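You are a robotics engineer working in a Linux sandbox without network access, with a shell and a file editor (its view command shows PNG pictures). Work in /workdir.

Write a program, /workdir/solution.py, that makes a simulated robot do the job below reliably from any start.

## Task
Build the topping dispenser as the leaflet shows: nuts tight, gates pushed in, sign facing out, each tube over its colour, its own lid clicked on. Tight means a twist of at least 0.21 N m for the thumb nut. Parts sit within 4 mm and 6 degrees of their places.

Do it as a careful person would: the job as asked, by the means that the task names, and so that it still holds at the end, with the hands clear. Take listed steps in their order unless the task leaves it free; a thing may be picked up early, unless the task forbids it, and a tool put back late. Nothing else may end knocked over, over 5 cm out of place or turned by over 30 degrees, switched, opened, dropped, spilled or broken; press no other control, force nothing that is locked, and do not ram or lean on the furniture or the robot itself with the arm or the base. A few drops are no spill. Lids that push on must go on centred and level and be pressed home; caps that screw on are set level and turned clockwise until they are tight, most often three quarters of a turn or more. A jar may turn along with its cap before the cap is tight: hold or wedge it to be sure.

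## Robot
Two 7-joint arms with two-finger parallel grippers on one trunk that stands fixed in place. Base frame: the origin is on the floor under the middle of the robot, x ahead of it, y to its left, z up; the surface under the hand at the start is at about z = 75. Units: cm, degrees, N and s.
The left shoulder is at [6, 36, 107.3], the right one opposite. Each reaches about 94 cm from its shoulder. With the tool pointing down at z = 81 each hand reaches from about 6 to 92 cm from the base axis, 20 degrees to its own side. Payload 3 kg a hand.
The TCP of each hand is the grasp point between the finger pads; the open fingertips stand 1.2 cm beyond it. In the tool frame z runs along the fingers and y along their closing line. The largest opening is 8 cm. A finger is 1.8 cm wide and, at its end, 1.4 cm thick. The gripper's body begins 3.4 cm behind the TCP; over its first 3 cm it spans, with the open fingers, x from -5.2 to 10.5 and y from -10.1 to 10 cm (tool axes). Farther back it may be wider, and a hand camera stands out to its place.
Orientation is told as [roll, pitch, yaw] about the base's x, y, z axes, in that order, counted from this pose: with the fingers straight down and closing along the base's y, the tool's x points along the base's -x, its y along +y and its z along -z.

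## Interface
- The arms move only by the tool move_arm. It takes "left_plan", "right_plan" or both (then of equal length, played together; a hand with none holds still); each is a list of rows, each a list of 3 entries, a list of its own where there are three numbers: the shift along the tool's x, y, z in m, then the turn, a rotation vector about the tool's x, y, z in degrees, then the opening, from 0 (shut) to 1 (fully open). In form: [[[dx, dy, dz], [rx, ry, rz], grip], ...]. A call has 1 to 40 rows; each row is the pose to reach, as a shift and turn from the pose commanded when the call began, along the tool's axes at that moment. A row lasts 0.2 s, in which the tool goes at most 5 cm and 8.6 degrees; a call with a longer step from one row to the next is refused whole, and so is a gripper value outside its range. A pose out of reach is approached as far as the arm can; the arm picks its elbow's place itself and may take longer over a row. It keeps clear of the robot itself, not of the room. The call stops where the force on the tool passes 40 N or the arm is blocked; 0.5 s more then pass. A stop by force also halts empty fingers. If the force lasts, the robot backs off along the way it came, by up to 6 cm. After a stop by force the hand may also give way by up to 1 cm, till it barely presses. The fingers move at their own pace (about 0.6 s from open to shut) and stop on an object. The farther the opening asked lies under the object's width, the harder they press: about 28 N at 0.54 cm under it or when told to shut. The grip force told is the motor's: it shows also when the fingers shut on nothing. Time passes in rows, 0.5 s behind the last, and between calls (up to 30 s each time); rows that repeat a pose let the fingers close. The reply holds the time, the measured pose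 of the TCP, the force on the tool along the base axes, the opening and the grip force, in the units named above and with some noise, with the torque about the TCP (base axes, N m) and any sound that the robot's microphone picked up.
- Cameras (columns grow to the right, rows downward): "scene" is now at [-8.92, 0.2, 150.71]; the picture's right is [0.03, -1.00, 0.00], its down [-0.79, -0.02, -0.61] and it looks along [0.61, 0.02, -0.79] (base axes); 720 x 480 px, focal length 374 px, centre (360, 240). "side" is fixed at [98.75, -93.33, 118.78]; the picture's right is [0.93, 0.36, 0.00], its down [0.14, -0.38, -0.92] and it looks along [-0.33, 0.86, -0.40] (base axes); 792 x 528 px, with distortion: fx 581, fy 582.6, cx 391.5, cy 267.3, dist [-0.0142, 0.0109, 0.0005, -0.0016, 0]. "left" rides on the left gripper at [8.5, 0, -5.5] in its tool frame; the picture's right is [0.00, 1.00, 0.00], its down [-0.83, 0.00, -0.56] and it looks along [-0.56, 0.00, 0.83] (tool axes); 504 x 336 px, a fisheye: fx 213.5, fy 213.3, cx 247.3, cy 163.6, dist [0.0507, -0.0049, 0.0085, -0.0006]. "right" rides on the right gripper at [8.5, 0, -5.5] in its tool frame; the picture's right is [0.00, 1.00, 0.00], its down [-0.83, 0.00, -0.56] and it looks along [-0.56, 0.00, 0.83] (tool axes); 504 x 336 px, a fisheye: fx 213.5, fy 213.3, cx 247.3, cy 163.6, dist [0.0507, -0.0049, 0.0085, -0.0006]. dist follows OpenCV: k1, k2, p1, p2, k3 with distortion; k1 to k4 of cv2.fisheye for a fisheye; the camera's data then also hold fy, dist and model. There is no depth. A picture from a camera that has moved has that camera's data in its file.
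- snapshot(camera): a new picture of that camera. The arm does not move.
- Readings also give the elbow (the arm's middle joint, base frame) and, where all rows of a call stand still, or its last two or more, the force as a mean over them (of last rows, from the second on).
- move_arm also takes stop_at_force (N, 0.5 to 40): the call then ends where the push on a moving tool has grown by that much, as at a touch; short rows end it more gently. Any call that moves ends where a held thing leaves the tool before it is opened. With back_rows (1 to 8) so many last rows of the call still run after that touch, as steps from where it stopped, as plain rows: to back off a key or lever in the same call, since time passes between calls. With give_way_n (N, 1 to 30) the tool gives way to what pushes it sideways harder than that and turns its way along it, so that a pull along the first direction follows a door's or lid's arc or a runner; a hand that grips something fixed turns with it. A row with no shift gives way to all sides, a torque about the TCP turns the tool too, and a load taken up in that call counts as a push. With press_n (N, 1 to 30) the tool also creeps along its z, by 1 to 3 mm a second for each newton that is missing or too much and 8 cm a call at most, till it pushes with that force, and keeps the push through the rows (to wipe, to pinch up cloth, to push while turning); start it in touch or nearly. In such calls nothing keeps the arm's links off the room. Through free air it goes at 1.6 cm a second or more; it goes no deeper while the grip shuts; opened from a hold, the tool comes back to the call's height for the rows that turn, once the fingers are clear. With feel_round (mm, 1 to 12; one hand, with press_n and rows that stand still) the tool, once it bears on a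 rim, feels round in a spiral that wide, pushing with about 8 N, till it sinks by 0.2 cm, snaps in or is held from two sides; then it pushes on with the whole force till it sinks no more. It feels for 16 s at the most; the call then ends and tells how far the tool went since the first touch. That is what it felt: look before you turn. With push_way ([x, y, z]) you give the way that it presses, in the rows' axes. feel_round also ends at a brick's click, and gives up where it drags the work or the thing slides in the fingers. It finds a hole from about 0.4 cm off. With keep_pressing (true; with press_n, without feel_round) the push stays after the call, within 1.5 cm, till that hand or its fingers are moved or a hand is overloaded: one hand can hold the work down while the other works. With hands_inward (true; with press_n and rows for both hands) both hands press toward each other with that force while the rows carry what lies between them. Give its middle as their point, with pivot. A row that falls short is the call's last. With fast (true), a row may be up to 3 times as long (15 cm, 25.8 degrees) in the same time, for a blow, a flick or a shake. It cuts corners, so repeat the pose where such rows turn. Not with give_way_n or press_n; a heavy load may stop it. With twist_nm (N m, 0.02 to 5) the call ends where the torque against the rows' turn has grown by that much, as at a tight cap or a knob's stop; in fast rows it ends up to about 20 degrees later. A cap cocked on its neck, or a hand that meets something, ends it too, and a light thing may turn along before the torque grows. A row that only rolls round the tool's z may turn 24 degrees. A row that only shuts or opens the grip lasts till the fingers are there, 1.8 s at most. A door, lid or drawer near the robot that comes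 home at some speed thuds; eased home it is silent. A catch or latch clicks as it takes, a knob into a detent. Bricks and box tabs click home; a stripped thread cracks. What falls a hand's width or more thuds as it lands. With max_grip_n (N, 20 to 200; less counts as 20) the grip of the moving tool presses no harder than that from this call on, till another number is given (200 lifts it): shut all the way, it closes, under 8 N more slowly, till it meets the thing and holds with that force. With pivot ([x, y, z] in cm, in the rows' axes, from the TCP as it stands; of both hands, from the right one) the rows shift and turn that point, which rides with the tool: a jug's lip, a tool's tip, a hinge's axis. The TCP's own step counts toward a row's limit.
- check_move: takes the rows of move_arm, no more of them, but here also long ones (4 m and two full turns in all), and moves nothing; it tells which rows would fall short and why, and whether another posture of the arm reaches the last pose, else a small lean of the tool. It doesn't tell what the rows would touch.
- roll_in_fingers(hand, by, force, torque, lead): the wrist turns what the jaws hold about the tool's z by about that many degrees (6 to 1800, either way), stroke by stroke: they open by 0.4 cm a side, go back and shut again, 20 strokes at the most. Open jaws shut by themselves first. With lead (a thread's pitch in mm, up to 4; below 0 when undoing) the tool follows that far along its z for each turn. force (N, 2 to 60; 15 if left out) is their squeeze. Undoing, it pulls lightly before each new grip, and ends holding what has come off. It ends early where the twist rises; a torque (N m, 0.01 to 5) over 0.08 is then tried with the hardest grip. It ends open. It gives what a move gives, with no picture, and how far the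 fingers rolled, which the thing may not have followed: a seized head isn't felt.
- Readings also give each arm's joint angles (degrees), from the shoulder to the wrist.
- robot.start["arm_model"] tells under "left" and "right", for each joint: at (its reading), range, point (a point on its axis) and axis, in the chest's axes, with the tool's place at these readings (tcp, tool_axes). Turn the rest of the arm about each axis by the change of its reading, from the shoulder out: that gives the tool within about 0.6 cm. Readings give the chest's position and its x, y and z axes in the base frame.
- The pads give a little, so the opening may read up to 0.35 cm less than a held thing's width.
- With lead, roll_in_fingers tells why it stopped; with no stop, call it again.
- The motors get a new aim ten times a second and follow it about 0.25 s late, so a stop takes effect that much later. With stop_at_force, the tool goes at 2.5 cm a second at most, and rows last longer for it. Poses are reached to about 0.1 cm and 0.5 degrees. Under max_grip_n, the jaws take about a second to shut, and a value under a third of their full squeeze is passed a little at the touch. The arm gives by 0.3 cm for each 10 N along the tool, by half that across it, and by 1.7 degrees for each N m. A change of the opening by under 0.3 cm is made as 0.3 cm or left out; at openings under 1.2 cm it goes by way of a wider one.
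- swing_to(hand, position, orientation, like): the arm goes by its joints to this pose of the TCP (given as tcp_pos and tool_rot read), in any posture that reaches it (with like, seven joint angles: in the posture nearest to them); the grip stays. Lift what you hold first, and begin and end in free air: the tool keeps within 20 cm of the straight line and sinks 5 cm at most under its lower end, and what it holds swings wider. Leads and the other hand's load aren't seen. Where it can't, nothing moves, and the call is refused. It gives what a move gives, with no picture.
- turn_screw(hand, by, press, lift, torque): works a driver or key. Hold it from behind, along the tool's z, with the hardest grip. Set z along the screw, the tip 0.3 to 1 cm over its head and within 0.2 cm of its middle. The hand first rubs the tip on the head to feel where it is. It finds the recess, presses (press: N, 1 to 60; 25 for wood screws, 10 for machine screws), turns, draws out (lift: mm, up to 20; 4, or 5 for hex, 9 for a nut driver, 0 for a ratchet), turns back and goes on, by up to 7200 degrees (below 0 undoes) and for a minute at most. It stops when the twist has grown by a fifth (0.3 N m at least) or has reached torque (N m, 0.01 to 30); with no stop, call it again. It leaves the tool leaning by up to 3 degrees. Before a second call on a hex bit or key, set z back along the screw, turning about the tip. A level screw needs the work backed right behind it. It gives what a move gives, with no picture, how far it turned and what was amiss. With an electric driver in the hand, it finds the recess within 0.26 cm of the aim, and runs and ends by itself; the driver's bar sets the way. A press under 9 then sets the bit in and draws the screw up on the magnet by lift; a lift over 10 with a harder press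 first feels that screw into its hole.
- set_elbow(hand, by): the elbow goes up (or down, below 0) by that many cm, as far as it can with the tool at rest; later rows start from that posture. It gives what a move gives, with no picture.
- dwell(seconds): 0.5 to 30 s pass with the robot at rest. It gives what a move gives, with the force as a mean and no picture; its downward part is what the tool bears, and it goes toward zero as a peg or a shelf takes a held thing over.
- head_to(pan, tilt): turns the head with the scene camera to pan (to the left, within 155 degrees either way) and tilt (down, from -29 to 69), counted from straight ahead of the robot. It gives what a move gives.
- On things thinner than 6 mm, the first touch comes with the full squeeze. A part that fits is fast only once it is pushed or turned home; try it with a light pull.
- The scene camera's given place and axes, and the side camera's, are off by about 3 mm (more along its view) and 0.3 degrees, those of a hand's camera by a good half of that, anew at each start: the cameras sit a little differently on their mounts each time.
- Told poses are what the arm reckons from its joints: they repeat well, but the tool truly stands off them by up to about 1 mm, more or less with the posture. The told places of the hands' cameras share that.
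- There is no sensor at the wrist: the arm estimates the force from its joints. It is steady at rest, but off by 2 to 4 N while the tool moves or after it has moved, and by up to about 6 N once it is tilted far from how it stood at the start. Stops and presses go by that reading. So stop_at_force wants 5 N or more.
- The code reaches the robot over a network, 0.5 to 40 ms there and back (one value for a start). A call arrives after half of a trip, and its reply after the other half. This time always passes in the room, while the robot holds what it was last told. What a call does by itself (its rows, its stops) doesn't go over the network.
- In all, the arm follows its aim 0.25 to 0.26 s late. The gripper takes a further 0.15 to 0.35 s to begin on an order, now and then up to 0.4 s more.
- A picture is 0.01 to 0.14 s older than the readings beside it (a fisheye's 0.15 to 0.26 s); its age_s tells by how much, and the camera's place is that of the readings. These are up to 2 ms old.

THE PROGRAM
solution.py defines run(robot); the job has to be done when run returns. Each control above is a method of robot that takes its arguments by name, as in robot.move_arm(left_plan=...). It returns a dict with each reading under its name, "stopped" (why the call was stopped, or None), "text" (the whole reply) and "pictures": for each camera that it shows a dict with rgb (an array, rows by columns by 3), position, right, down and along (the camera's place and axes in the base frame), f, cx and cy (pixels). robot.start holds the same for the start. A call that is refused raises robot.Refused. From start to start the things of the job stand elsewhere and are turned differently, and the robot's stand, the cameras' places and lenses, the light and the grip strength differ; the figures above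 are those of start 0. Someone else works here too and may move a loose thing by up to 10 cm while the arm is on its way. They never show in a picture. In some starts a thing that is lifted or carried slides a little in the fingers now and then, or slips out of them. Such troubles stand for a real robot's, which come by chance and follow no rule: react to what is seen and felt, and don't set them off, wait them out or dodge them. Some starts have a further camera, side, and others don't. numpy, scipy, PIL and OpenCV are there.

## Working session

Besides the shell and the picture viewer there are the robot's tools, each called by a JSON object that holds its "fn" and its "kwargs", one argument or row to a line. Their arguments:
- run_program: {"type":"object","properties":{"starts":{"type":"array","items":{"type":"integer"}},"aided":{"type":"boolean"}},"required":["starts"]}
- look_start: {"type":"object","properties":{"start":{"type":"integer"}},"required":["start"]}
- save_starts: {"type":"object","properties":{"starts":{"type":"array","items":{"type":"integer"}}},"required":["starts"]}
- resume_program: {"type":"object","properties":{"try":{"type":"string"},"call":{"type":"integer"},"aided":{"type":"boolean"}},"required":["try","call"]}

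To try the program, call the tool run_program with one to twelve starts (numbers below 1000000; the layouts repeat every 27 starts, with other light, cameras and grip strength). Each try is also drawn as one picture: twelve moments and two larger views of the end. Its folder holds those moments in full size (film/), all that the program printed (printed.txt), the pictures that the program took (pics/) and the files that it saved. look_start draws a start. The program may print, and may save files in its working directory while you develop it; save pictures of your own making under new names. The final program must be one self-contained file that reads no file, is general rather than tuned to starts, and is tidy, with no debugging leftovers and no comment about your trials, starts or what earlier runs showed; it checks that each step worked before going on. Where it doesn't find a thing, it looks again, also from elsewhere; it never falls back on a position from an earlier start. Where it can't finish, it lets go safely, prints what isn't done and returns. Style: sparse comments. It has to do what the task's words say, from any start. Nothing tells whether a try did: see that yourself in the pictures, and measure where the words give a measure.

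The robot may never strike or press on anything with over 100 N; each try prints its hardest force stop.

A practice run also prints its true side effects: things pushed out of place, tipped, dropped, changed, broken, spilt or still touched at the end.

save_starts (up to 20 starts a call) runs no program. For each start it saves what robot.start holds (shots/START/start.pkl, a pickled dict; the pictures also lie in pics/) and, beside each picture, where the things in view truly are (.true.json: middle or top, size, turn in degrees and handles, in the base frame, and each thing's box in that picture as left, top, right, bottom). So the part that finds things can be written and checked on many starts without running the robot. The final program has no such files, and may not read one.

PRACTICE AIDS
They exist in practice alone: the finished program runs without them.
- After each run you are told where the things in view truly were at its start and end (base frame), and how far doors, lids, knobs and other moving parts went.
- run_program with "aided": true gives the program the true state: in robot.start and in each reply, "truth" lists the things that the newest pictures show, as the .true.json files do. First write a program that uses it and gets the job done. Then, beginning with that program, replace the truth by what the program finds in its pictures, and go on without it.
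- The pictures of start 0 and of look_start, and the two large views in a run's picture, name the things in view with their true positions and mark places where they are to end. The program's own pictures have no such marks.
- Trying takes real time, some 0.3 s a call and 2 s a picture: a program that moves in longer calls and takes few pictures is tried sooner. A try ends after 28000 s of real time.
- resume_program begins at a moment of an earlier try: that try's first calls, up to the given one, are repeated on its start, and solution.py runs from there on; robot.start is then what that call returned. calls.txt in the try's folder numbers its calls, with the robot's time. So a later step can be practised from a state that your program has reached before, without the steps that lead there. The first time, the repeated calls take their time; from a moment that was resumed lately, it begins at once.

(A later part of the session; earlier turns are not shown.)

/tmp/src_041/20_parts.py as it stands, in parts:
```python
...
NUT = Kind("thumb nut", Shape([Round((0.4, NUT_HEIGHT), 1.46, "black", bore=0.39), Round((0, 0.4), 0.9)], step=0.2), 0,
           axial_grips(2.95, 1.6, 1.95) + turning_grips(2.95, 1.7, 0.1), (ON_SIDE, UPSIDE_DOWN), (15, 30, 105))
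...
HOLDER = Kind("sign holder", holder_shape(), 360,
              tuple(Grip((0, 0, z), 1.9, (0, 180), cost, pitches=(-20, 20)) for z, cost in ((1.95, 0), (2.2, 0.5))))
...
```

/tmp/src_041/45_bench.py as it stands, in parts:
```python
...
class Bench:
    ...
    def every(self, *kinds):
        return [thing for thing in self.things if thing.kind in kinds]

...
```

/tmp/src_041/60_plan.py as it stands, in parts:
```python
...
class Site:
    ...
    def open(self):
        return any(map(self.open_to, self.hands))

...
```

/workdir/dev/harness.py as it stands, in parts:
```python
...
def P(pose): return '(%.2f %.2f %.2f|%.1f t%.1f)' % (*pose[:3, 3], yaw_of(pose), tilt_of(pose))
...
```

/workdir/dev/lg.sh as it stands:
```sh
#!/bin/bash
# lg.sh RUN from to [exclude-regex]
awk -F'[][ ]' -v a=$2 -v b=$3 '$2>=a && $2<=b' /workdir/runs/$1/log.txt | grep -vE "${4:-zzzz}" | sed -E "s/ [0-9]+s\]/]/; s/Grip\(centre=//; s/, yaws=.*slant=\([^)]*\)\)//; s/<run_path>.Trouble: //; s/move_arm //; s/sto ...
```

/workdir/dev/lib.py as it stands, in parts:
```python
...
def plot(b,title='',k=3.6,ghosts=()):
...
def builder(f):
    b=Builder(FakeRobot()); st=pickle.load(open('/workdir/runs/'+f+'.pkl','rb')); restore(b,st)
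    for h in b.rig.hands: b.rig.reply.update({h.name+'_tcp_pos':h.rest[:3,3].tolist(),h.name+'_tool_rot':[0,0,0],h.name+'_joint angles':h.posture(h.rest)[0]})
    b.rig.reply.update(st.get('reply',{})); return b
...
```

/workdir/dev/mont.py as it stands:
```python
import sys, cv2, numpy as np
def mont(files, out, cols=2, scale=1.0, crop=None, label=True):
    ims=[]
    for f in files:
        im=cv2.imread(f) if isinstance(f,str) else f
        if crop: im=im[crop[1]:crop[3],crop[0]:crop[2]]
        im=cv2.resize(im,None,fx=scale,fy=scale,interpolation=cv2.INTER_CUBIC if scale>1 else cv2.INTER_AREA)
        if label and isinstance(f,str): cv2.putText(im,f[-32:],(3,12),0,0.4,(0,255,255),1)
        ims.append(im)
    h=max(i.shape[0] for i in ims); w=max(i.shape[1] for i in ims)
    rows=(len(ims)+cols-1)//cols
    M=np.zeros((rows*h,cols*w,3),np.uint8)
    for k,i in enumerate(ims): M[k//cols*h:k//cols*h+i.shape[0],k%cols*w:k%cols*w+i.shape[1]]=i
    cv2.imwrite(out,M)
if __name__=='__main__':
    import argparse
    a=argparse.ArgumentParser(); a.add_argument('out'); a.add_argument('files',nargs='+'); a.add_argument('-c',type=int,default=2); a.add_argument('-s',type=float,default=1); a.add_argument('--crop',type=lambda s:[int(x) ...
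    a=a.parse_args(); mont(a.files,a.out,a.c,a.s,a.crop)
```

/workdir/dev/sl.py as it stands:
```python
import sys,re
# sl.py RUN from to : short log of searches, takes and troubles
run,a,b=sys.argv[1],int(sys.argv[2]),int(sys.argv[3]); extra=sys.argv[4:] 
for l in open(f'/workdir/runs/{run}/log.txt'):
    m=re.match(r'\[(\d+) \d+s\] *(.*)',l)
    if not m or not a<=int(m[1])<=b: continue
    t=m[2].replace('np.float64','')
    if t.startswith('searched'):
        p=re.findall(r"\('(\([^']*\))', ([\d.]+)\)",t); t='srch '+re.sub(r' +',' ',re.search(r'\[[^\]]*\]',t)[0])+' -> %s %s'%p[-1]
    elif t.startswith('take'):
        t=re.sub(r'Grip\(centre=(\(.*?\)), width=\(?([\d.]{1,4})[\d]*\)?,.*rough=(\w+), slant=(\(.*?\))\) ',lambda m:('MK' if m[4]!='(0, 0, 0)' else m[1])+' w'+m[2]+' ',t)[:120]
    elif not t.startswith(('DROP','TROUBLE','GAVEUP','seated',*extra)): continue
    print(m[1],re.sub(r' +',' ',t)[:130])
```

```bash
cd /workdir && python dev/sl.py 041_start4 980 1300 | cut -c1-150 | head -40; python dev/sl.py 041_start4 1500 1600 | cut -c1-150 | head -30; W=170 dev/lg.sh 041_start4 1958 1964;  python dev/sl.py 041_start4 2240 2370 labels| cut -c1-150
```

```text
994 TROUBLE there is no way to take the thumb nut
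1009 srch [109.97 33.94 75.82] -> (110.18 33.88 76.69|4.2 t171.4) 0.28
1009 srch [107.22 32.57 75.89] -> (106.90 33.63 76.10|96.8 t40.1) 0.3
1035 srch [61.34 17.68 77.88] -> (61.09 17.62 78.77|0.0 t180.0) 0.27
1035 srch [108.25 31.75 75.89] -> (110.14 35.12 76.05|-51.6 t62.6) 0.34
1042 srch [ 83.69 -39.23 75.88] -> (83.66 -40.40 75.00|-0.0 t0.0) 0.19
1048 srch [66.39 -6.19 77.48] -> (63.30 -3.22 77.00|0.0 t0.0) 0.3
1048 srch [57.58 -2.14 77.88] -> (53.22 -5.78 76.77|-0.0 t180.0) 0.26
1050 srch [109.52 34.63 76.46] -> (110.18 35.13 76.05|-51.6 t62.6) 0.26
1057 srch [63.3 -3.22 77.89] -> (63.29 -3.19 77.00|0.0 t0.0) 0.31
1059 srch [107.45 33.78 76.78] -> (107.05 33.87 76.10|96.3 t40.1) 0.24
1059 TROUBLE there is no way to take the thumb nut
1074 srch [63.29 -3.19 77.89] -> (63.20 -3.30 77.00|0.0 t0.0) 0.27
1074 srch [57.2 -2.51 77.89] -> (53.73 -4.88 77.70|117.6 t95.1) 0.32
1082 srch [52.63 -5.95 75.88] -> (49.58 -6.21 75.00|0.0 t0.0) 0.25
1082 srch [55.79 -7.68 78.03] -> (53.12 -5.66 76.77|0.0 t180.0) 0.24
1082 srch [55.05 -3.45 77.48] -> (49.99 -5.75 76.43|-36.8 t90.0) 0.24
1109 srch [61.25 16.3 77.88] -> (60.93 17.10 78.77|-0.0 t180.0) 0.25
1111 srch [109.14 31.6 75.89] -> (109.37 34.61 75.00|0.0 t0.0) 0.28
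1111 srch [109.11 37.66 75.89] -> (109.39 37.57 75.00|0.0 t0.0) 0.25
1118 srch [ 67.41 -66.62 75.89] -> (72.39 -69.07 75.00|0.0 t0.0) 0.22
1118 srch [57.53 -1.95 77.48] -> (58.20 0.90 78.37|-0.0 t180.0) 0.24
1125 srch [54.51 -4.47 77.62] -> (49.73 -6.19 76.43|-60.2 t90.0) 0.26
1127 srch [109.37 34.61 75.89] -> (109.63 34.56 75.00|0.0 t0.0) 0.3
1135 srch [63.2 -3.3 77.89] -> (63.04 -3.98 77.00|0.0 t0.0) 0.28
1135 TROUBLE the thumb nut can't be found
1151 srch [63.29 -3.19 77.89] -> (63.46 -2.15 77.00|0.0 t0.0) 0.28
1159 srch [53.39 -4.97 76.43] -> (53.17 -5.78 76.77|-0.0 t180.0) 0.24
1159 srch [63.53 -4.47 77.88] -> (63.00 -4.10 77.00|0.0 t0.0) 0.26
1159 srch [58.37 4.4 77.89] -> (59.13 7.87 77.00|0.0 t0.0) 0.26
1159 srch [54.59 -3.69 77.48] -> (58.01 0.33 78.77|0.0 t180.0) 0.25
1159 srch [54.68 -3.75 75.89] -> (49.98 -5.71 76.43|-37.0 t90.0) 0.24
1179 srch [49.59 -6.2 75.89] -> (49.59 -6.20 75.00|-0.0 t0.0) 0.24
1186 srch [61.23 16.31 77.88] -> (60.58 14.97 78.77|0.0 t180.0) 0.27
1193 srch [ 67.15 -66.21 75.89] -> (71.98 -69.05 75.00|0.0 t0.0) 0.2
1195 srch [108.75 30.67 76.43] -> (109.41 31.79 75.00|0.0 t0.0) 0.27
1195 srch [63.04 18.75 78.43] -> (60.85 16.59 77.00|0.0 t0.0) 0.27
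1203 srch [63.46 -2.15 77.89] -> (63.35 -2.16 77.00|-0.0 t0.0) 0.31
1206 srch [109.41 31.79 75.89] -> (109.59 31.71 75.00|0.0 t0.0) 0.29
1212 srch [60.58 14.97 77.88] -> (60.80 15.42 78.77|0.0 t180.0) 0.29
1509 seated [ 0.1 0.04 -0.02 0.73 -0.49 0.16] 0.53
1509 take valve body (77.48 -19.47 80.50|82.7 t180.0) right MK w2.16 lean 0 0.56
1529 take valve body (73.60 -18.36 80.50|180.0 t180.0) right (0, 0, 2.3) w4.8 lean 30 10.68
1546 take valve body (67.85 -18.35 78.34|-120.0 t103.0) right (0, 0, 3.7) w4.8 lean 13 2.72
1549 take valve body (68.72 -18.84 78.34|-120.1 t103.0) right (0, 0, 3.7) w4.8 lean 13 1.39
1553 take valve body (69.00 -19.04 78.34|149.4 t103.0) right (0, 0, 3.7) w5.0 lean 13 1.31
1556 take valve body (68.88 -18.97 78.34|59.3 t103.0) right (0, 0, 3.7) w4.8 lean 13 1.14
1560 take valve body (69.04 -19.04 78.34|-30.5 t103.0) right (0, 0, 3.7) w5.0 lean 13 1.14
1562 take valve body (68.88 -18.96 78.34|-120.6 t103.0) right (0, 0, 3.7) w4.8 lean 13 1.31
1566 take valve body (69.03 -19.05 78.34|149.4 t103.0) right (0, 0, 3.7) w5.0 lean 13 1.31
1568 take valve body (68.71 -19.04 78.34|57.3 t103.0) right (0, 0, 3.7) w4.8 lean 13 1.13
1572 TROUBLE the camera can't make out the valve body
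1588 srch [ 66.7 -17.66 77.73] -> (68.49 -18.68 77.50|-120.1 t90.0) 0.65
1588 take valve body (68.49 -18.68 77.50|-120.1 t90.0) right (0, 0, 3.7) w4.8 lean 15 0.20
[1958] brace right (-13.44 0.70 13.79|-180.0 t165.0) [ 0.04 0.25 -0.97]
[1961] {press_n: 29, keep_pressing: True, push_way: [0.26, -0.0, 0.97]} right [60.04, -6.03, 88.83] F [-9.5, -4.9, 29.0] gap 1.52 
[1961] braced [ 0.04 0.04 0.04 -0.53 -0.1 -0.15] [-9.5 -4.9 29. ]
[1962] {} left [74.23, 12.58, 94.1] F [-1.5, 0.0, -1.0] gap 2.80 stops so far: 1, the hardest at 40 N | stopped in row 1 (right hand): the force on the tool passed its li
[1963] TROUBLE a move was stopped: stopped in row 1 (right hand): the force on the tool passed its limit at 40 N (the readings are from after the stop); the commanded pos
[1963] carry [14, 12, 10, 9, 8, 6, 5, 1, 1, 1, 1, 1, 1, 1] 
2263 labels [(-0.15990088784587353), (0.058997778263726056)]
2263 take sign holder (49.02 1.35 75.81|-62.9 t10.5) right (0, 0, 2.2) w1.9 lean 19 4.16
2286 labels [(-0.012226042585834608), (-0.46609666649662485)]
2293 TROUBLE the fingers met something beside the sign
2324 labels [(-0.0014201363813951453), (-0.5631819401878064)]
2350 seated [-0.03 0.1 0.12 1.33 4.06 -0.64] 0.63
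2350 TROUBLE there is no way to take the sign holder
2367 srch [44.15 -1.47 75.78] -> (44.11 -1.45 75.00|-76.5 t0.0) 0.64
2367 TROUBLE there is no way to take the sign holder
```

```bash
cd /workdir && grep -n "thumb nut" runs/041_start4/log.txt | cut -c1-130 | head -20; cat > /tmp/d.py <<'E'
exec(open('dev/lib.py').read())
ims=[]
for n in (1,2,8,21,22):
    B=builder('041_start4/state_%02d'%n); b=B.bench
    print(n,[(P(t.pose),round(t.score,2)) for t in b.every(NUT,HOLDER)], B.holder_home is not None and P(B.holder_home)); ims.append(plot(b,n))
cv2.imwrite('/tmp/m.png',np.vstack([np.hstack(ims[:2]),np.hstack(ims[3:5])]))
E
python /tmp/d.py
```

```text
13:[36 70s]   refit thumb nut (54.72 -36.28 75.00|0.0 t0.0) [ 0.04 -0.04  0.    0.    0.    0.  ] 0.64
23:[36 72s]   refit thumb nut (48.62 -6.10 75.00|0.0 t0.0) [-0.05 -0.06  0.    0.    0.    0.  ] 0.59
31:[36 97s]  stand (67.45 -17.54 75.00|-97.3 t0.0) [('towed', 1, '(60.53 14.07 75.00|-168.0 t0.0)'), ('swung', -1, '(52.50 -3.98 7
55:[68 167s]   refit thumb nut (48.84 -6.44 75.00|0.0 t0.0) [ 0.16 -0.36  0.    0.    0.   -0.  ] 0.32
58:[74 199s]   refit thumb nut (49.56 -6.24 75.00|0.0 t0.0) [0.72 0.2  0.   0.   0.   0.  ] 0.24
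64:[101 312s]   searched thumb nut [48.84 -6.44 75.89] [('(48.84 -6.44 75.00|0.0 t0.0)', 1.0), ('(49.22 -5.46 76.43|-57.6 t90.0)',
68:[110 336s]   searched thumb nut [68.52 -4.91 77.48] [('(68.52 -4.91 78.37|0.0 t180.0)', 0.25), ('(63.56 -8.35 76.60|0.0 t0.0)',
69:[110 341s]   searched thumb nut [44.96 -1.08 75.89] [('(44.96 -1.08 75.00|0.0 t0.0)', 0.24), ('(49.36 -6.14 75.00|0.0 t0.0)', 0
70:[110 346s]   searched thumb nut [49.62 -6.17 75.89] [('(49.62 -6.17 75.00|0.0 t0.0)', 0.24), ('(49.62 -6.16 75.00|0.0 t0.0)', 0
71:[110 351s]   searched thumb nut [46.97 -3.29 76.43] [('(47.72 -2.83 76.43|-58.4 t90.0)', 0.24), ('(49.60 -6.18 75.00|0.0 t0.0)'
72:[110 356s]   searched thumb nut [62.9  -9.12 77.48] [('(62.90 -9.12 78.37|0.0 t180.0)', 0.22), ('(63.56 -8.35 76.60|0.0 t0.0)',
73:[133 416s]   searched thumb nut [109.31  34.39  75.89] [('(109.31 34.39 75.00|0.0 t0.0)', 0.28), ('(109.66 34.40 75.00|0.0 t0.0
74:[139 429s]   refit thumb nut (54.78 -36.24 75.00|0.0 t0.0) [-0.   -0.    0.    0.    0.    0.01] 0.70
75:[139 436s]   searched thumb nut [ 61.6  -25.08  77.48] [('(61.60 -25.08 76.60|0.0 t0.0)', 0.24), ('(61.45 -25.11 76.60|0.0 t0.0
76:[139 442s]   searched thumb nut [109.19  37.25  75.89] [('(109.19 37.25 75.00|0.0 t0.0)', 0.23), ('(109.53 37.26 75.00|0.0 t0.0
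78:[146 469s]   searched thumb nut [60.58 29.21 76.28] [('(60.58 29.21 77.17|0.0 t180.0)', 0.22), ('(59.70 30.24 76.43|19.5 t90.0)
84:[155 494s]   searched thumb nut [ 83.69 -39.41  75.88] [('(83.69 -39.41 76.77|0.0 t180.0)', 0.22), ('(83.81 -40.93 76.77|-0.0 t
85:[157 505s]   searched thumb nut [109.66  34.4   75.89] [('(109.66 34.40 75.00|0.0 t0.0)', 0.32), ('(109.57 34.30 75.00|0.0 t0.0
87:[163 526s]   searched thumb nut [59.99 29.4  76.43] [('(59.70 30.24 76.43|19.5 t90.0)', 0.27), ('(61.07 29.13 75.40|0.0 t0.0)',
88:[165 538s]   searched thumb nut [109.53  37.26  75.89] [('(109.53 37.26 75.00|0.0 t0.0)', 0.26), ('(110.11 33.92 76.69|4.2 t171
1 [('(68.45 9.96 75.00|85.6 t0.0)', np.float64(0.57)), ('(54.78 -36.24 75.00|0.0 t0.0)', np.float64(0.64)), ('(48.67 -6.08 75.00|0.0 t0.0)', np.float64(0.59))] False
2 [('(48.66 1.61 75.81|117.2 t10.5)', np.float64(0.38)), ('(54.78 -36.24 75.00|0.0 t0.0)', np.float64(0.7)), ('(110.11 33.92 76.69|4.2 t171.4)', np.float64(0.33))] (68.44 9.99 75.00|85.5 t0.0)
8 [('(48.66 1.61 75.81|117.2 t10.5)', np.float64(0.38)), ('(59.91 -6.66 85.60|80.0 t0.0)', np.float64(0.72)), ('(110.11 33.92 76.69|4.2 t171.4)', np.float64(0.33))] (68.44 9.99 75.00|85.5 t0.0)
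21 [('(48.66 1.61 75.81|117.2 t10.5)', np.float64(0.38)), ('(59.87 -6.70 85.60|80.0 t0.0)', np.float64(0.72)), ('(60.48 15.19 78.37|-0.0 t180.0)', np.float64(0.33))] (68.44 9.99 75.00|85.5 t0.0)
22 [('(44.15 -1.47 75.00|103.5 t0.0)', np.float64(0.54)), ('(59.95 -6.63 85.60|79.7 t0.0)', np.float64(0.72)), ('(60.48 15.19 78.37|-0.0 t180.0)', np.float64(0.33))] (68.44 9.99 75.00|-94.5 t0.0)
```

View /tmp/m.png

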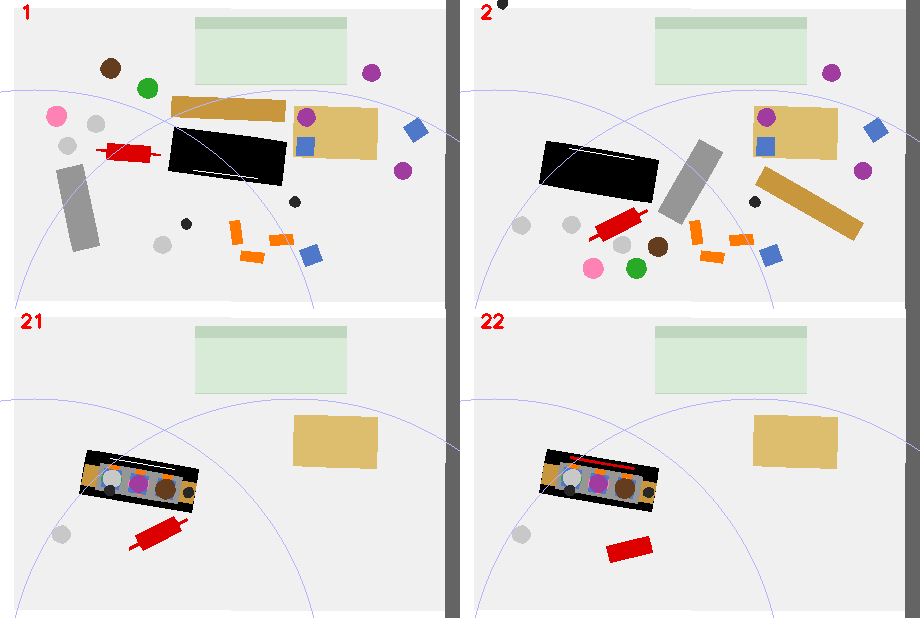

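View /workdir/runs/041_start4/film.png

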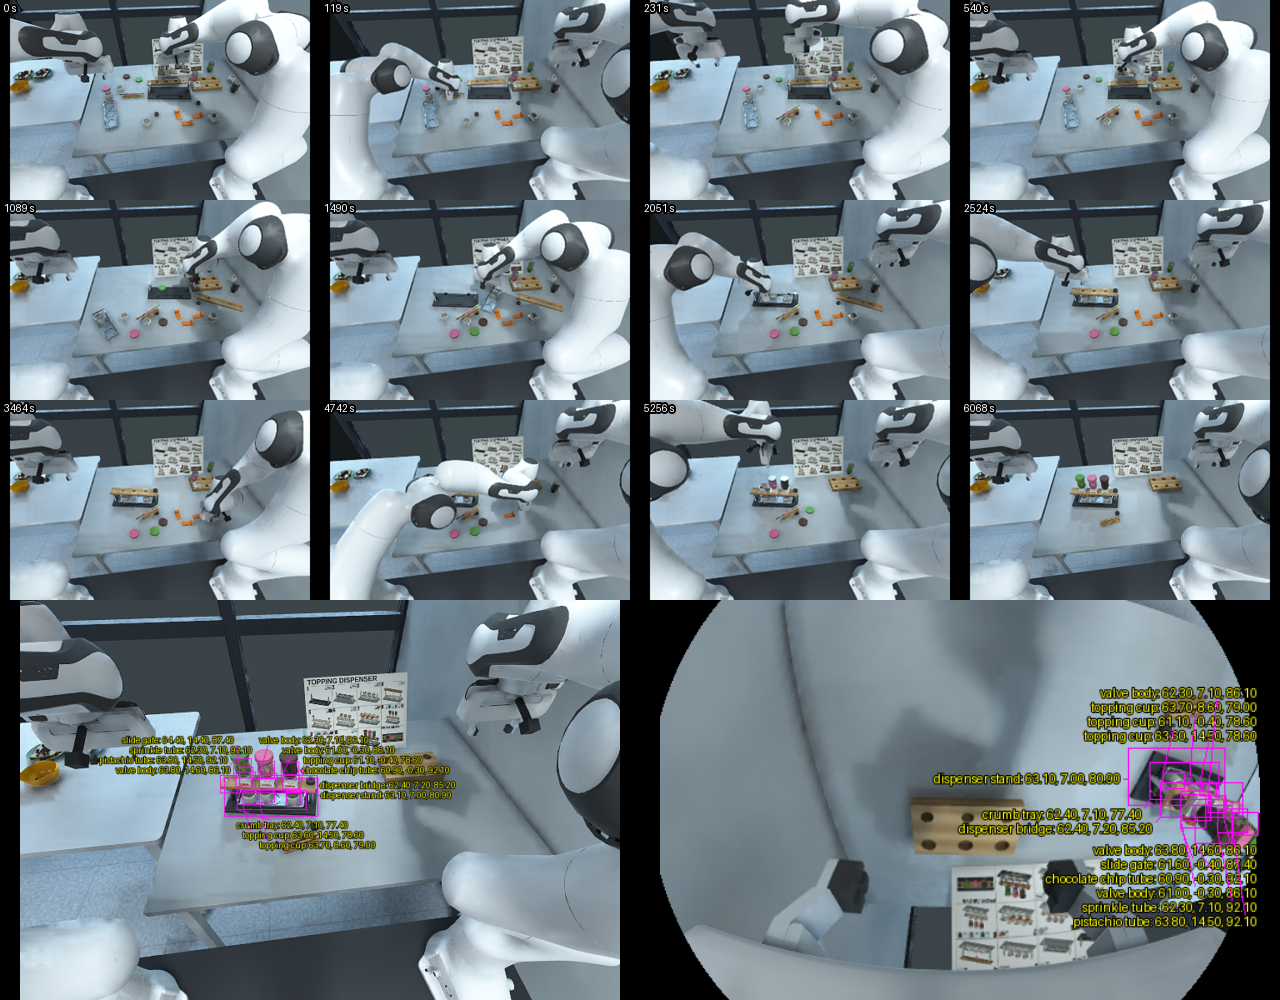

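```bash
cd /workdir && W=190 dev/lg.sh 041_start2 385 395 | tail -6;  python dev/sl.py 041_start2 40 130 | cut -c1-150; python dev/sl.py 041_start2 396 570 | cut -c1-150;  python dev/sl.py 041_start2 1356 1440 | cut -c1-150; W=190 dev/lg.sh 041_start2 1400 1406 | tail -4; cat src/45_bench.py
```

```text
[391] {stop: 14} right [67.98, -20.35, 81.78] F [-0.4, -0.4, 2.0] gap 7.97 
[392] refit brown lid (62.76 -28.32 75.00|0.0 t0.0) [ 0.03 -0.05 0. 0. 0. 0. ] 0.59
[392] refit bridge (67.62 -20.78 76.51|53.4 t1.1) [-0.25 -0.43 0. -0. -0. -0.14] 0.50
[394] {stop: 14} right [67.58, -20.89, 80.18] F [-0.2, 0.9, 2.2] gap 6.18 
[395] {stop: 6} right [67.72, -20.81, 79.36] F [-0.8, 0.4, 2.8] gap 6.18 stopped in row 4 (right hand): the force on the tool changed by as much as was asked; the commanded pose now lies on 
[395] TROUBLE the fingers met something over the bridge
48 DROP bridge 10 (69.70 -22.99 86.01|40.9 t0.1)
49 TROUBLE the bridge has slipped
64 srch [ 73.55 -31.09 78.8 ] -> (69.15 -21.79 76.51|42.8 t1.1) 0.73
70 srch [ 62.79 -28.22 75.69] -> (62.81 -28.30 75.00|-0.0 t0.0) 0.25
76 srch [ 73.59 -16.8 78.39] -> (73.72 -16.45 77.71|-0.0 t0.0) 0.14
76 srch [ 62.7 -26.68 78.39] -> (66.23 -24.21 80.50|135.8 t90.0) 0.16
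103 srch [56.66 42.94 78.44] -> (56.49 42.80 77.75|0.0 t0.0) 0.16
103 srch [ 62.56 -26.42 78.39] -> (62.73 -26.62 77.71|0.0 t0.0) 0.14
103 srch [ 73.73 -16.45 78.39] -> (77.87 -12.54 76.37|0.0 t180.0) 0.14
110 srch [ 62.81 -28.3 75.69] -> (62.74 -28.36 75.00|-0.0 t0.0) 0.37
416 srch [ 67.62 -20.79 77.31] -> (66.54 -22.15 76.47|53.5 t0.9) 0.64
416 take bridge (66.54 -22.15 76.47|53.5 t0.9) right (0, 0, 1.4) w5.6 lean 11 2.41
440 seated [-0.03 -0.02 -0.1 0.27 0.16 -0.1 ] 0.74
440 take thumb nut (80.91 38.03 75.00|0.0 t0.0) left (0, 0, 1.95) w2.95 lean 0 3.17
462 seated [ 0.03 -0.14 0.56 -0.08 0.14 -0. ] 0.66
502 take thumb nut (68.14 54.58 75.00|0.0 t0.0) left (0, 0, 1.95) w2.95 lean 15 4.50
514 srch [68.13 54.61 75.89] -> (61.44 57.55 75.55|-54.1 t59.1) 0.36
514 srch [60.63 57.09 75.89] -> (60.62 57.09 75.00|0.0 t0.0) 0.62
514 TROUBLE there is no way to take the thumb nut
529 srch [60.62 57.09 75.89] -> (60.61 57.05 75.00|0.0 t0.0) 0.57
537 srch [60.61 57.05 75.89] -> (60.60 57.05 75.00|0.0 t0.0) 0.62
537 take tube (55.90 54.15 75.00|0.0 t0.0) left (0, 0, 7.4) w5.0 lean 0 0.92
553 take thumb nut (60.65 57.12 75.00|0.0 t0.0) left (0, 0, 1.95) w2.95 lean 10 2.72
569 DROP thumb nut 3 (61.27 48.85 78.88|-148.7 t0.4)
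570 TROUBLE the thumb nut has slipped
1356 DROP sign holder 2 (63.92 -30.95 77.46|73.8 t0.3)
1357 TROUBLE the sign holder has slipped
1374 srch [ 53.44 -32.25 76.62] -> (61.70 -30.20 75.00|-112.7 t0.0) 0.31
1374 srch [ 61.1 -31.82 76.6 ] -> (61.82 -30.29 74.98|67.2 t6.4) 0.6
1397 take sign holder (61.84 -30.24 74.98|67.4 t6.4) right (0, 0, 1.95) w1.9 lean 12 1.74
1406 TROUBLE the fingers met something over the sign holder
1425 srch [ 62.01 -30.34 76.57] -> (61.89 -30.21 74.98|67.4 t6.4) 0.54
1425 srch [ 61.9 -30.24 76.6 ] -> (61.83 -30.17 75.00|67.5 t0.0) 0.4
[1403] refit sign holder (61.86 -30.24 74.98|67.4 t6.4) [-0.03 -0.03 0. 0. 0. -0.1 ] 0.49
[1405] {stop: 14} right [62.04, -30.27, 79.0] F [-0.1, -0.3, 1.8] gap 3.55 
[1406] {stop: 6} right [62.17, -30.3, 77.18] F [-0.4, 0.2, 3.6] gap 3.55 stopped in row 6 (right hand): the force on the tool changed by as much as was asked; the commanded pose now lies on 
[1406] TROUBLE the fingers met something over the sign holder


LARGE = (STAND, RACK, BRIDGE, HOLDER, TRAY)
SMALL = (*LIDS, *(TUBE, GATE, CUP, VALVE) * 3, NUT, NUT)
CLEAR, SURE, SEEN, POSSIBLE, FAINT = 0.52, 0.42, 0.3, 0.22, 0.15


class Bench:
    """What stands where on the table."""

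    def __init__(self, views):
        sweep = Sweep(views, (15, -95), (118, 95))
        self.table = Thing(TABLE, sweep.proposals(TABLE, np.eye(4), 1, yaws=(-20, 20))[0][1])
        rim = apply(self.table.pose, TABLE.shape.skin)[:, :2]
        self.area = rim.min(0) - 2, rim.max(0) + 2
        sweep = Sweep(views, *self.area)
        leaflet = max(candidates(LEAFLET, [LEAFLET_LEAN], sweep, [], self.table, 8), key=score_of)
        ends = [self.table.pose @ turn(z=yaw) @ shift(y=TABLE_HALF[1]) for yaw in (0, 180)]
        self.things = [leaflet, Thing(EASEL_FOOT, leaflet.pose @ inverse(LEAFLET_LEAN))]
        self.wall = Thing(WALL, min(ends, key=lambda end: self.clutter(end, views)))

    def clutter(self, end, views):
        """How much is to be seen beyond an end of the table. A wall shows nothing."""
        x, z = np.meshgrid(spread(-38, 38, 0.5), spread(11, 20, 3))
        points = apply(end, np.dstack([x, 0 * x, z]))
        changes = []
        for view in views:
            pixels = view.project(points)
            seen = view.covers(pixels, 8) & view.unhidden(points.reshape(-1, 3), self.blockers()).reshape(x.shape)
            seen = cv2.erode(seen.astype(np.uint8), np.ones((1, 9), np.uint8)) > 0
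            changes.extend(np.abs(np.diff(view.tones(pixels).mean(2)))[seen[:, 1:]] > 0.08)
        return np.mean(changes)

    @property
    def tall(self):
        return [self.wall, self.the(LEAFLET), *[thing for thing in self.every(TUBE, *LIDS) if thing.parent]]

    @property
    def loose(self):
        return [thing for thing in self.every(*SMALL) if not thing.parent]

    def blockers(self, *ignored):
        return outlines(self.things, *ignored)

    def others(self, *ignored):
        return [thing for thing in self.things if thing not in ignored]

    def every(self, *kinds):
        return [thing for thing in self.things if thing.kind in kinds]

    def the(self, kind):
        return self.every(kind)[0]

    def riders(self, thing):
        direct = [other for other in self.things if other.parent is thing]
        return direct + [rider for other in direct for rider in self.riders(other)]

    def whole(self, thing):
        """The kind of a thing, with its own colours and the shape that it has together with its riders."""
        if thing.flavour:
            return replace(thing.kind, shape=TUBE_SHAPES[thing.flavour])
        members = [(each.kind.shape, inverse(thing.pose) @ each.pose) for each in [thing, *self.riders(thing)]]
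        return replace(thing.kind, shape=Assembly(members)) if len(members) > 1 else thing.kind

    def relocate(self, thing, pose):
        change = pose @ inverse(thing.pose)
        for rider in self.riders(thing):
            rider.pose = change @ rider.pose
        thing.pose = pose

    def drop(self, thing):
        """Lowers a thing till it meets the table or another thing."""
        skin, others = thing.surface(300), self.others(thing, *self.riders(thing))
        depths = spread(0, skin[:, 2].min() - TABLE_Z, 0.2)
        met = (depth for depth in depths if any(other.distance(skin - depth * UP).min() < -0.1 for other in others))
        self.relocate(thing, raised(thing.pose, -next(met, depths[-1])))

    def search(self, wanted, views, known, area=None):
        """Looks for the wanted kinds (with repeats) between the known things. Returns what it found."""
        area, wanted, count, known = area or self.area, list(wanted), len(known), list(known)

        def gather(kinds, sweep, tipped=False):
            return [thing for kind in dict.fromkeys(kinds) for thing in candidates(
                kind, [np.eye(4), *map(kind.resting, kind.tipped * tipped)], sweep, known, self.table,
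                2 + 2 * wanted.count(kind))]

        sweep = Sweep(views, *area, [thing for thing in known if thing.kind not in (RACK, HOLDER)])
        for kind in [kind for kind in LARGE if kind in wanted]:
            accept(gather([kind], sweep), wanted, known, POSSIBLE)
        racked = [thing for rack in known if rack.kind is RACK for thing in in_rack(set(wanted), rack, sweep, known)]
        for tipped, least in ((False, SURE), (True, POSSIBLE)):
            if wanted:
                sweep = Sweep(views, *area, known)
                accept(racked + gather(wanted, sweep, tipped), wanted, known, least)
        for thing in known[count:]:
            sunk = thing.surface()[:, 2].min() - TABLE_Z
            thing.pose = raised(thing.pose, (RACK_FLOOR if thing in racked else 0) - sunk)
        return known[count:]

    def guesses(self, kind, views, known, centre, reach):
        """Places near a point where a kind may lie, on the table or on other things, the likeliest first."""
        area = np.maximum(centre[:2] - reach, self.area[0]), np.minimum(centre[:2] + reach, self.area[1])
        rests, sweep = [np.eye(4), *map(kind.resting, kind.tipped)], Sweep(views, *area)
        found = candidates(kind, rests, Sweep(views, *area, known), known, self.table, 4)
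        for thing in known:
            if thing.kind.deck and tilt_of(thing.pose) < 5 and kind.shape.radius < 8:
                found += candidates(kind, rests, sweep, known, thing, 2)
            if thing.kind is RACK:
                found += [each for each in in_rack({kind}, thing, sweep, known) if not overlaps(each, known)]
        return sorted(found, key=lambda thing: -thing.score)

    def odd_guesses(self, kind, views, known, centre):
        """The likeliest poses of a kind that leans on something near a point."""
        reach = kind.shape.radius + 5
        sweep = Sweep(views, centre[:2] - reach, centre[:2] + reach)
        decks = {0} | {thing.pose[2, 3] + thing.kind.deck - TABLE_Z for thing in known
                       if thing.kind.deck and np.linalg.norm((thing.surface() - centre)[:, :2], axis=1).min() < reach - 3}
        found = [each for deck in decks for rest in kind.propped for each in sweep.proposals(kind, raised(rest, deck), 2, centre, 5)]
        things = (Thing(kind, pose, 0) for _, pose in sorted(found, key=lambda each: -each[0]))
        return list(itertools.islice((thing for thing in things if not overlaps(thing, known, 1)), 8))

    def best_near(self, guess, views, known):
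        """The pose near a guess that the views bear out best, be it at rest or leaning."""
        kind = guess.kind
        found = self.guesses(kind, views, known, guess.centre, kind.shape.radius + 4)[:3]
        found.append(examine(kind, guess.pose, views, known, reach=15, starts=100))
        best = max(found, key=score_of)
        if kind.name == STAND.name:
            return best
        centre = (best if best.score > SURE else guess).centre
        tilted = leaning(found + self.odd_guesses(kind, views, known, centre), views, known)
        return tilted if tilted.score > best.score + 0.07 else best

    def free_spots(self, thing, near, reserved, step):
        """Places on the table for a thing, first the roomy ones that lie near the given points."""
        marks = [spread(6 - half, half - 6, step) for half in TABLE_HALF]
        points = apply(self.table.pose, list(itertools.product(*marks, [0])))
        others = [self.wall, *self.others(thing, *self.riders(thing)), *reserved]
        room = np.min([other.distance(points + 0.3 * UP) for other in others], 0) - min(thing.kind.shape.radius, 5)
        cost = np.maximum(6 - room, 0) ** 2 + sum(np.linalg.norm(points - point, axis=1) for point in near) / 3
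        return [points[k] for k in np.argsort(cost) if room[k] > 0.5]
```

```bash
cd /workdir && sed -n '/^def examine/,/^def in_rack/p' src/40_find.py
```

```text
def examine(kind, guess, views, others, sigma=ON_TABLE, **search):
    """Fits a kind near a guess. The thing's score tells how well it matches the pictures."""
    blockers = outlines(others)
    views = best_views(kind.shape, guess, views, blockers, 4 if kind.shape.radius < 8 else 8)
    guesses = [guess] + [guess @ twin for twin in kind.twins if sigma is ON_TABLE]
    pose, edges = max((fit(kind.shape, each, views, sigma, blockers, **search) for each in guesses), key=lambda f: f[1])
    glare = ramp(edges, 0.5, 0.9) if kind in GLOSSY else 0
    return Thing(kind, pose, edges * max(colour_match(kind.shape, pose, views, blockers), glare) ** 0.5)


def overlaps(thing, others, depth=0.25):
    for other in others:
        if other.kind in (RACK, HOLDER) and thing.pose[2, 3] > TABLE_Z + 0.4 and tilt_of(thing.pose) < 5:
            continue
        if other.kind is LEAFLET and other.distance(thing.surface()).min() < 0:
            x, y, _ = apply(inverse(other.pose), thing.surface()).T
            if all(((side * y > 2 * depth) & (np.abs(x) < 20)).any() for side in SIDES):
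                return True
        offset = np.linalg.norm(thing.centre - other.centre)
        if offset < thing.kind.shape.radius + other.kind.shape.radius:
            for first, second in ((thing, other), (other, thing)):
                distances = first.distance(second.surface(400))
                if offset < 2.2 or distances.min() < -depth or (distances < 0).mean() > 0.5 * depth:
                    return True
    return False


def candidates(kind, rests, sweep, known, ground, count):
    """Examines the likeliest places of a kind on the table or on another thing, for each way that it may lie."""
    found, level = [], ground.pose[2, 3] + ground.kind.deck
    for rest in rests:
        proposals = sweep.proposals(kind, raised(rest, level - TABLE_Z), 60, ground.centre, ground.kind.shape.radius)
        things = (Thing(kind, pose) for _, pose in proposals)
        free = (thing for thing in things
                if ground.distance(np.r_[thing.centre[:2], level]) < 0.3 and not overlaps(thing, known, 0.6))
        found += [examine(kind, thing.pose, sweep.views, known) for thing in itertools.islice(free, count)]
    return found


def leaning(things, views, known):
    """The best pose near any of some guesses for a thing that may be tilted any way."""
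    kind, about = things[0].kind, shift(*things[0].kind.shape.centre)

    def refined(seen, jolt=np.zeros(6)):
        seen = Thing(kind, nudged(seen.pose @ about, jolt) @ inverse(about))
        for _ in range(2):
            seen = examine(kind, seen.pose, views, known, LEANING, reach=15, about=about[:3, 3], starts=200)
        unsound = seen.surface()[:, 2].min() < TABLE_Z - 0.3 or overlaps(seen, known, 0.6)
        return replace(seen, score=seen.score * (0.7 if unsound else 1))

    best = max(map(refined, things), key=score_of)
    for jolt in np.random.default_rng(0).normal(0, np.linspace(2.5, 0, 10)[:, None] * LEANING):
        best = max(best, refined(best, jolt), key=score_of)
    return best


def in_rack(kinds, rack, sweep, known):
```

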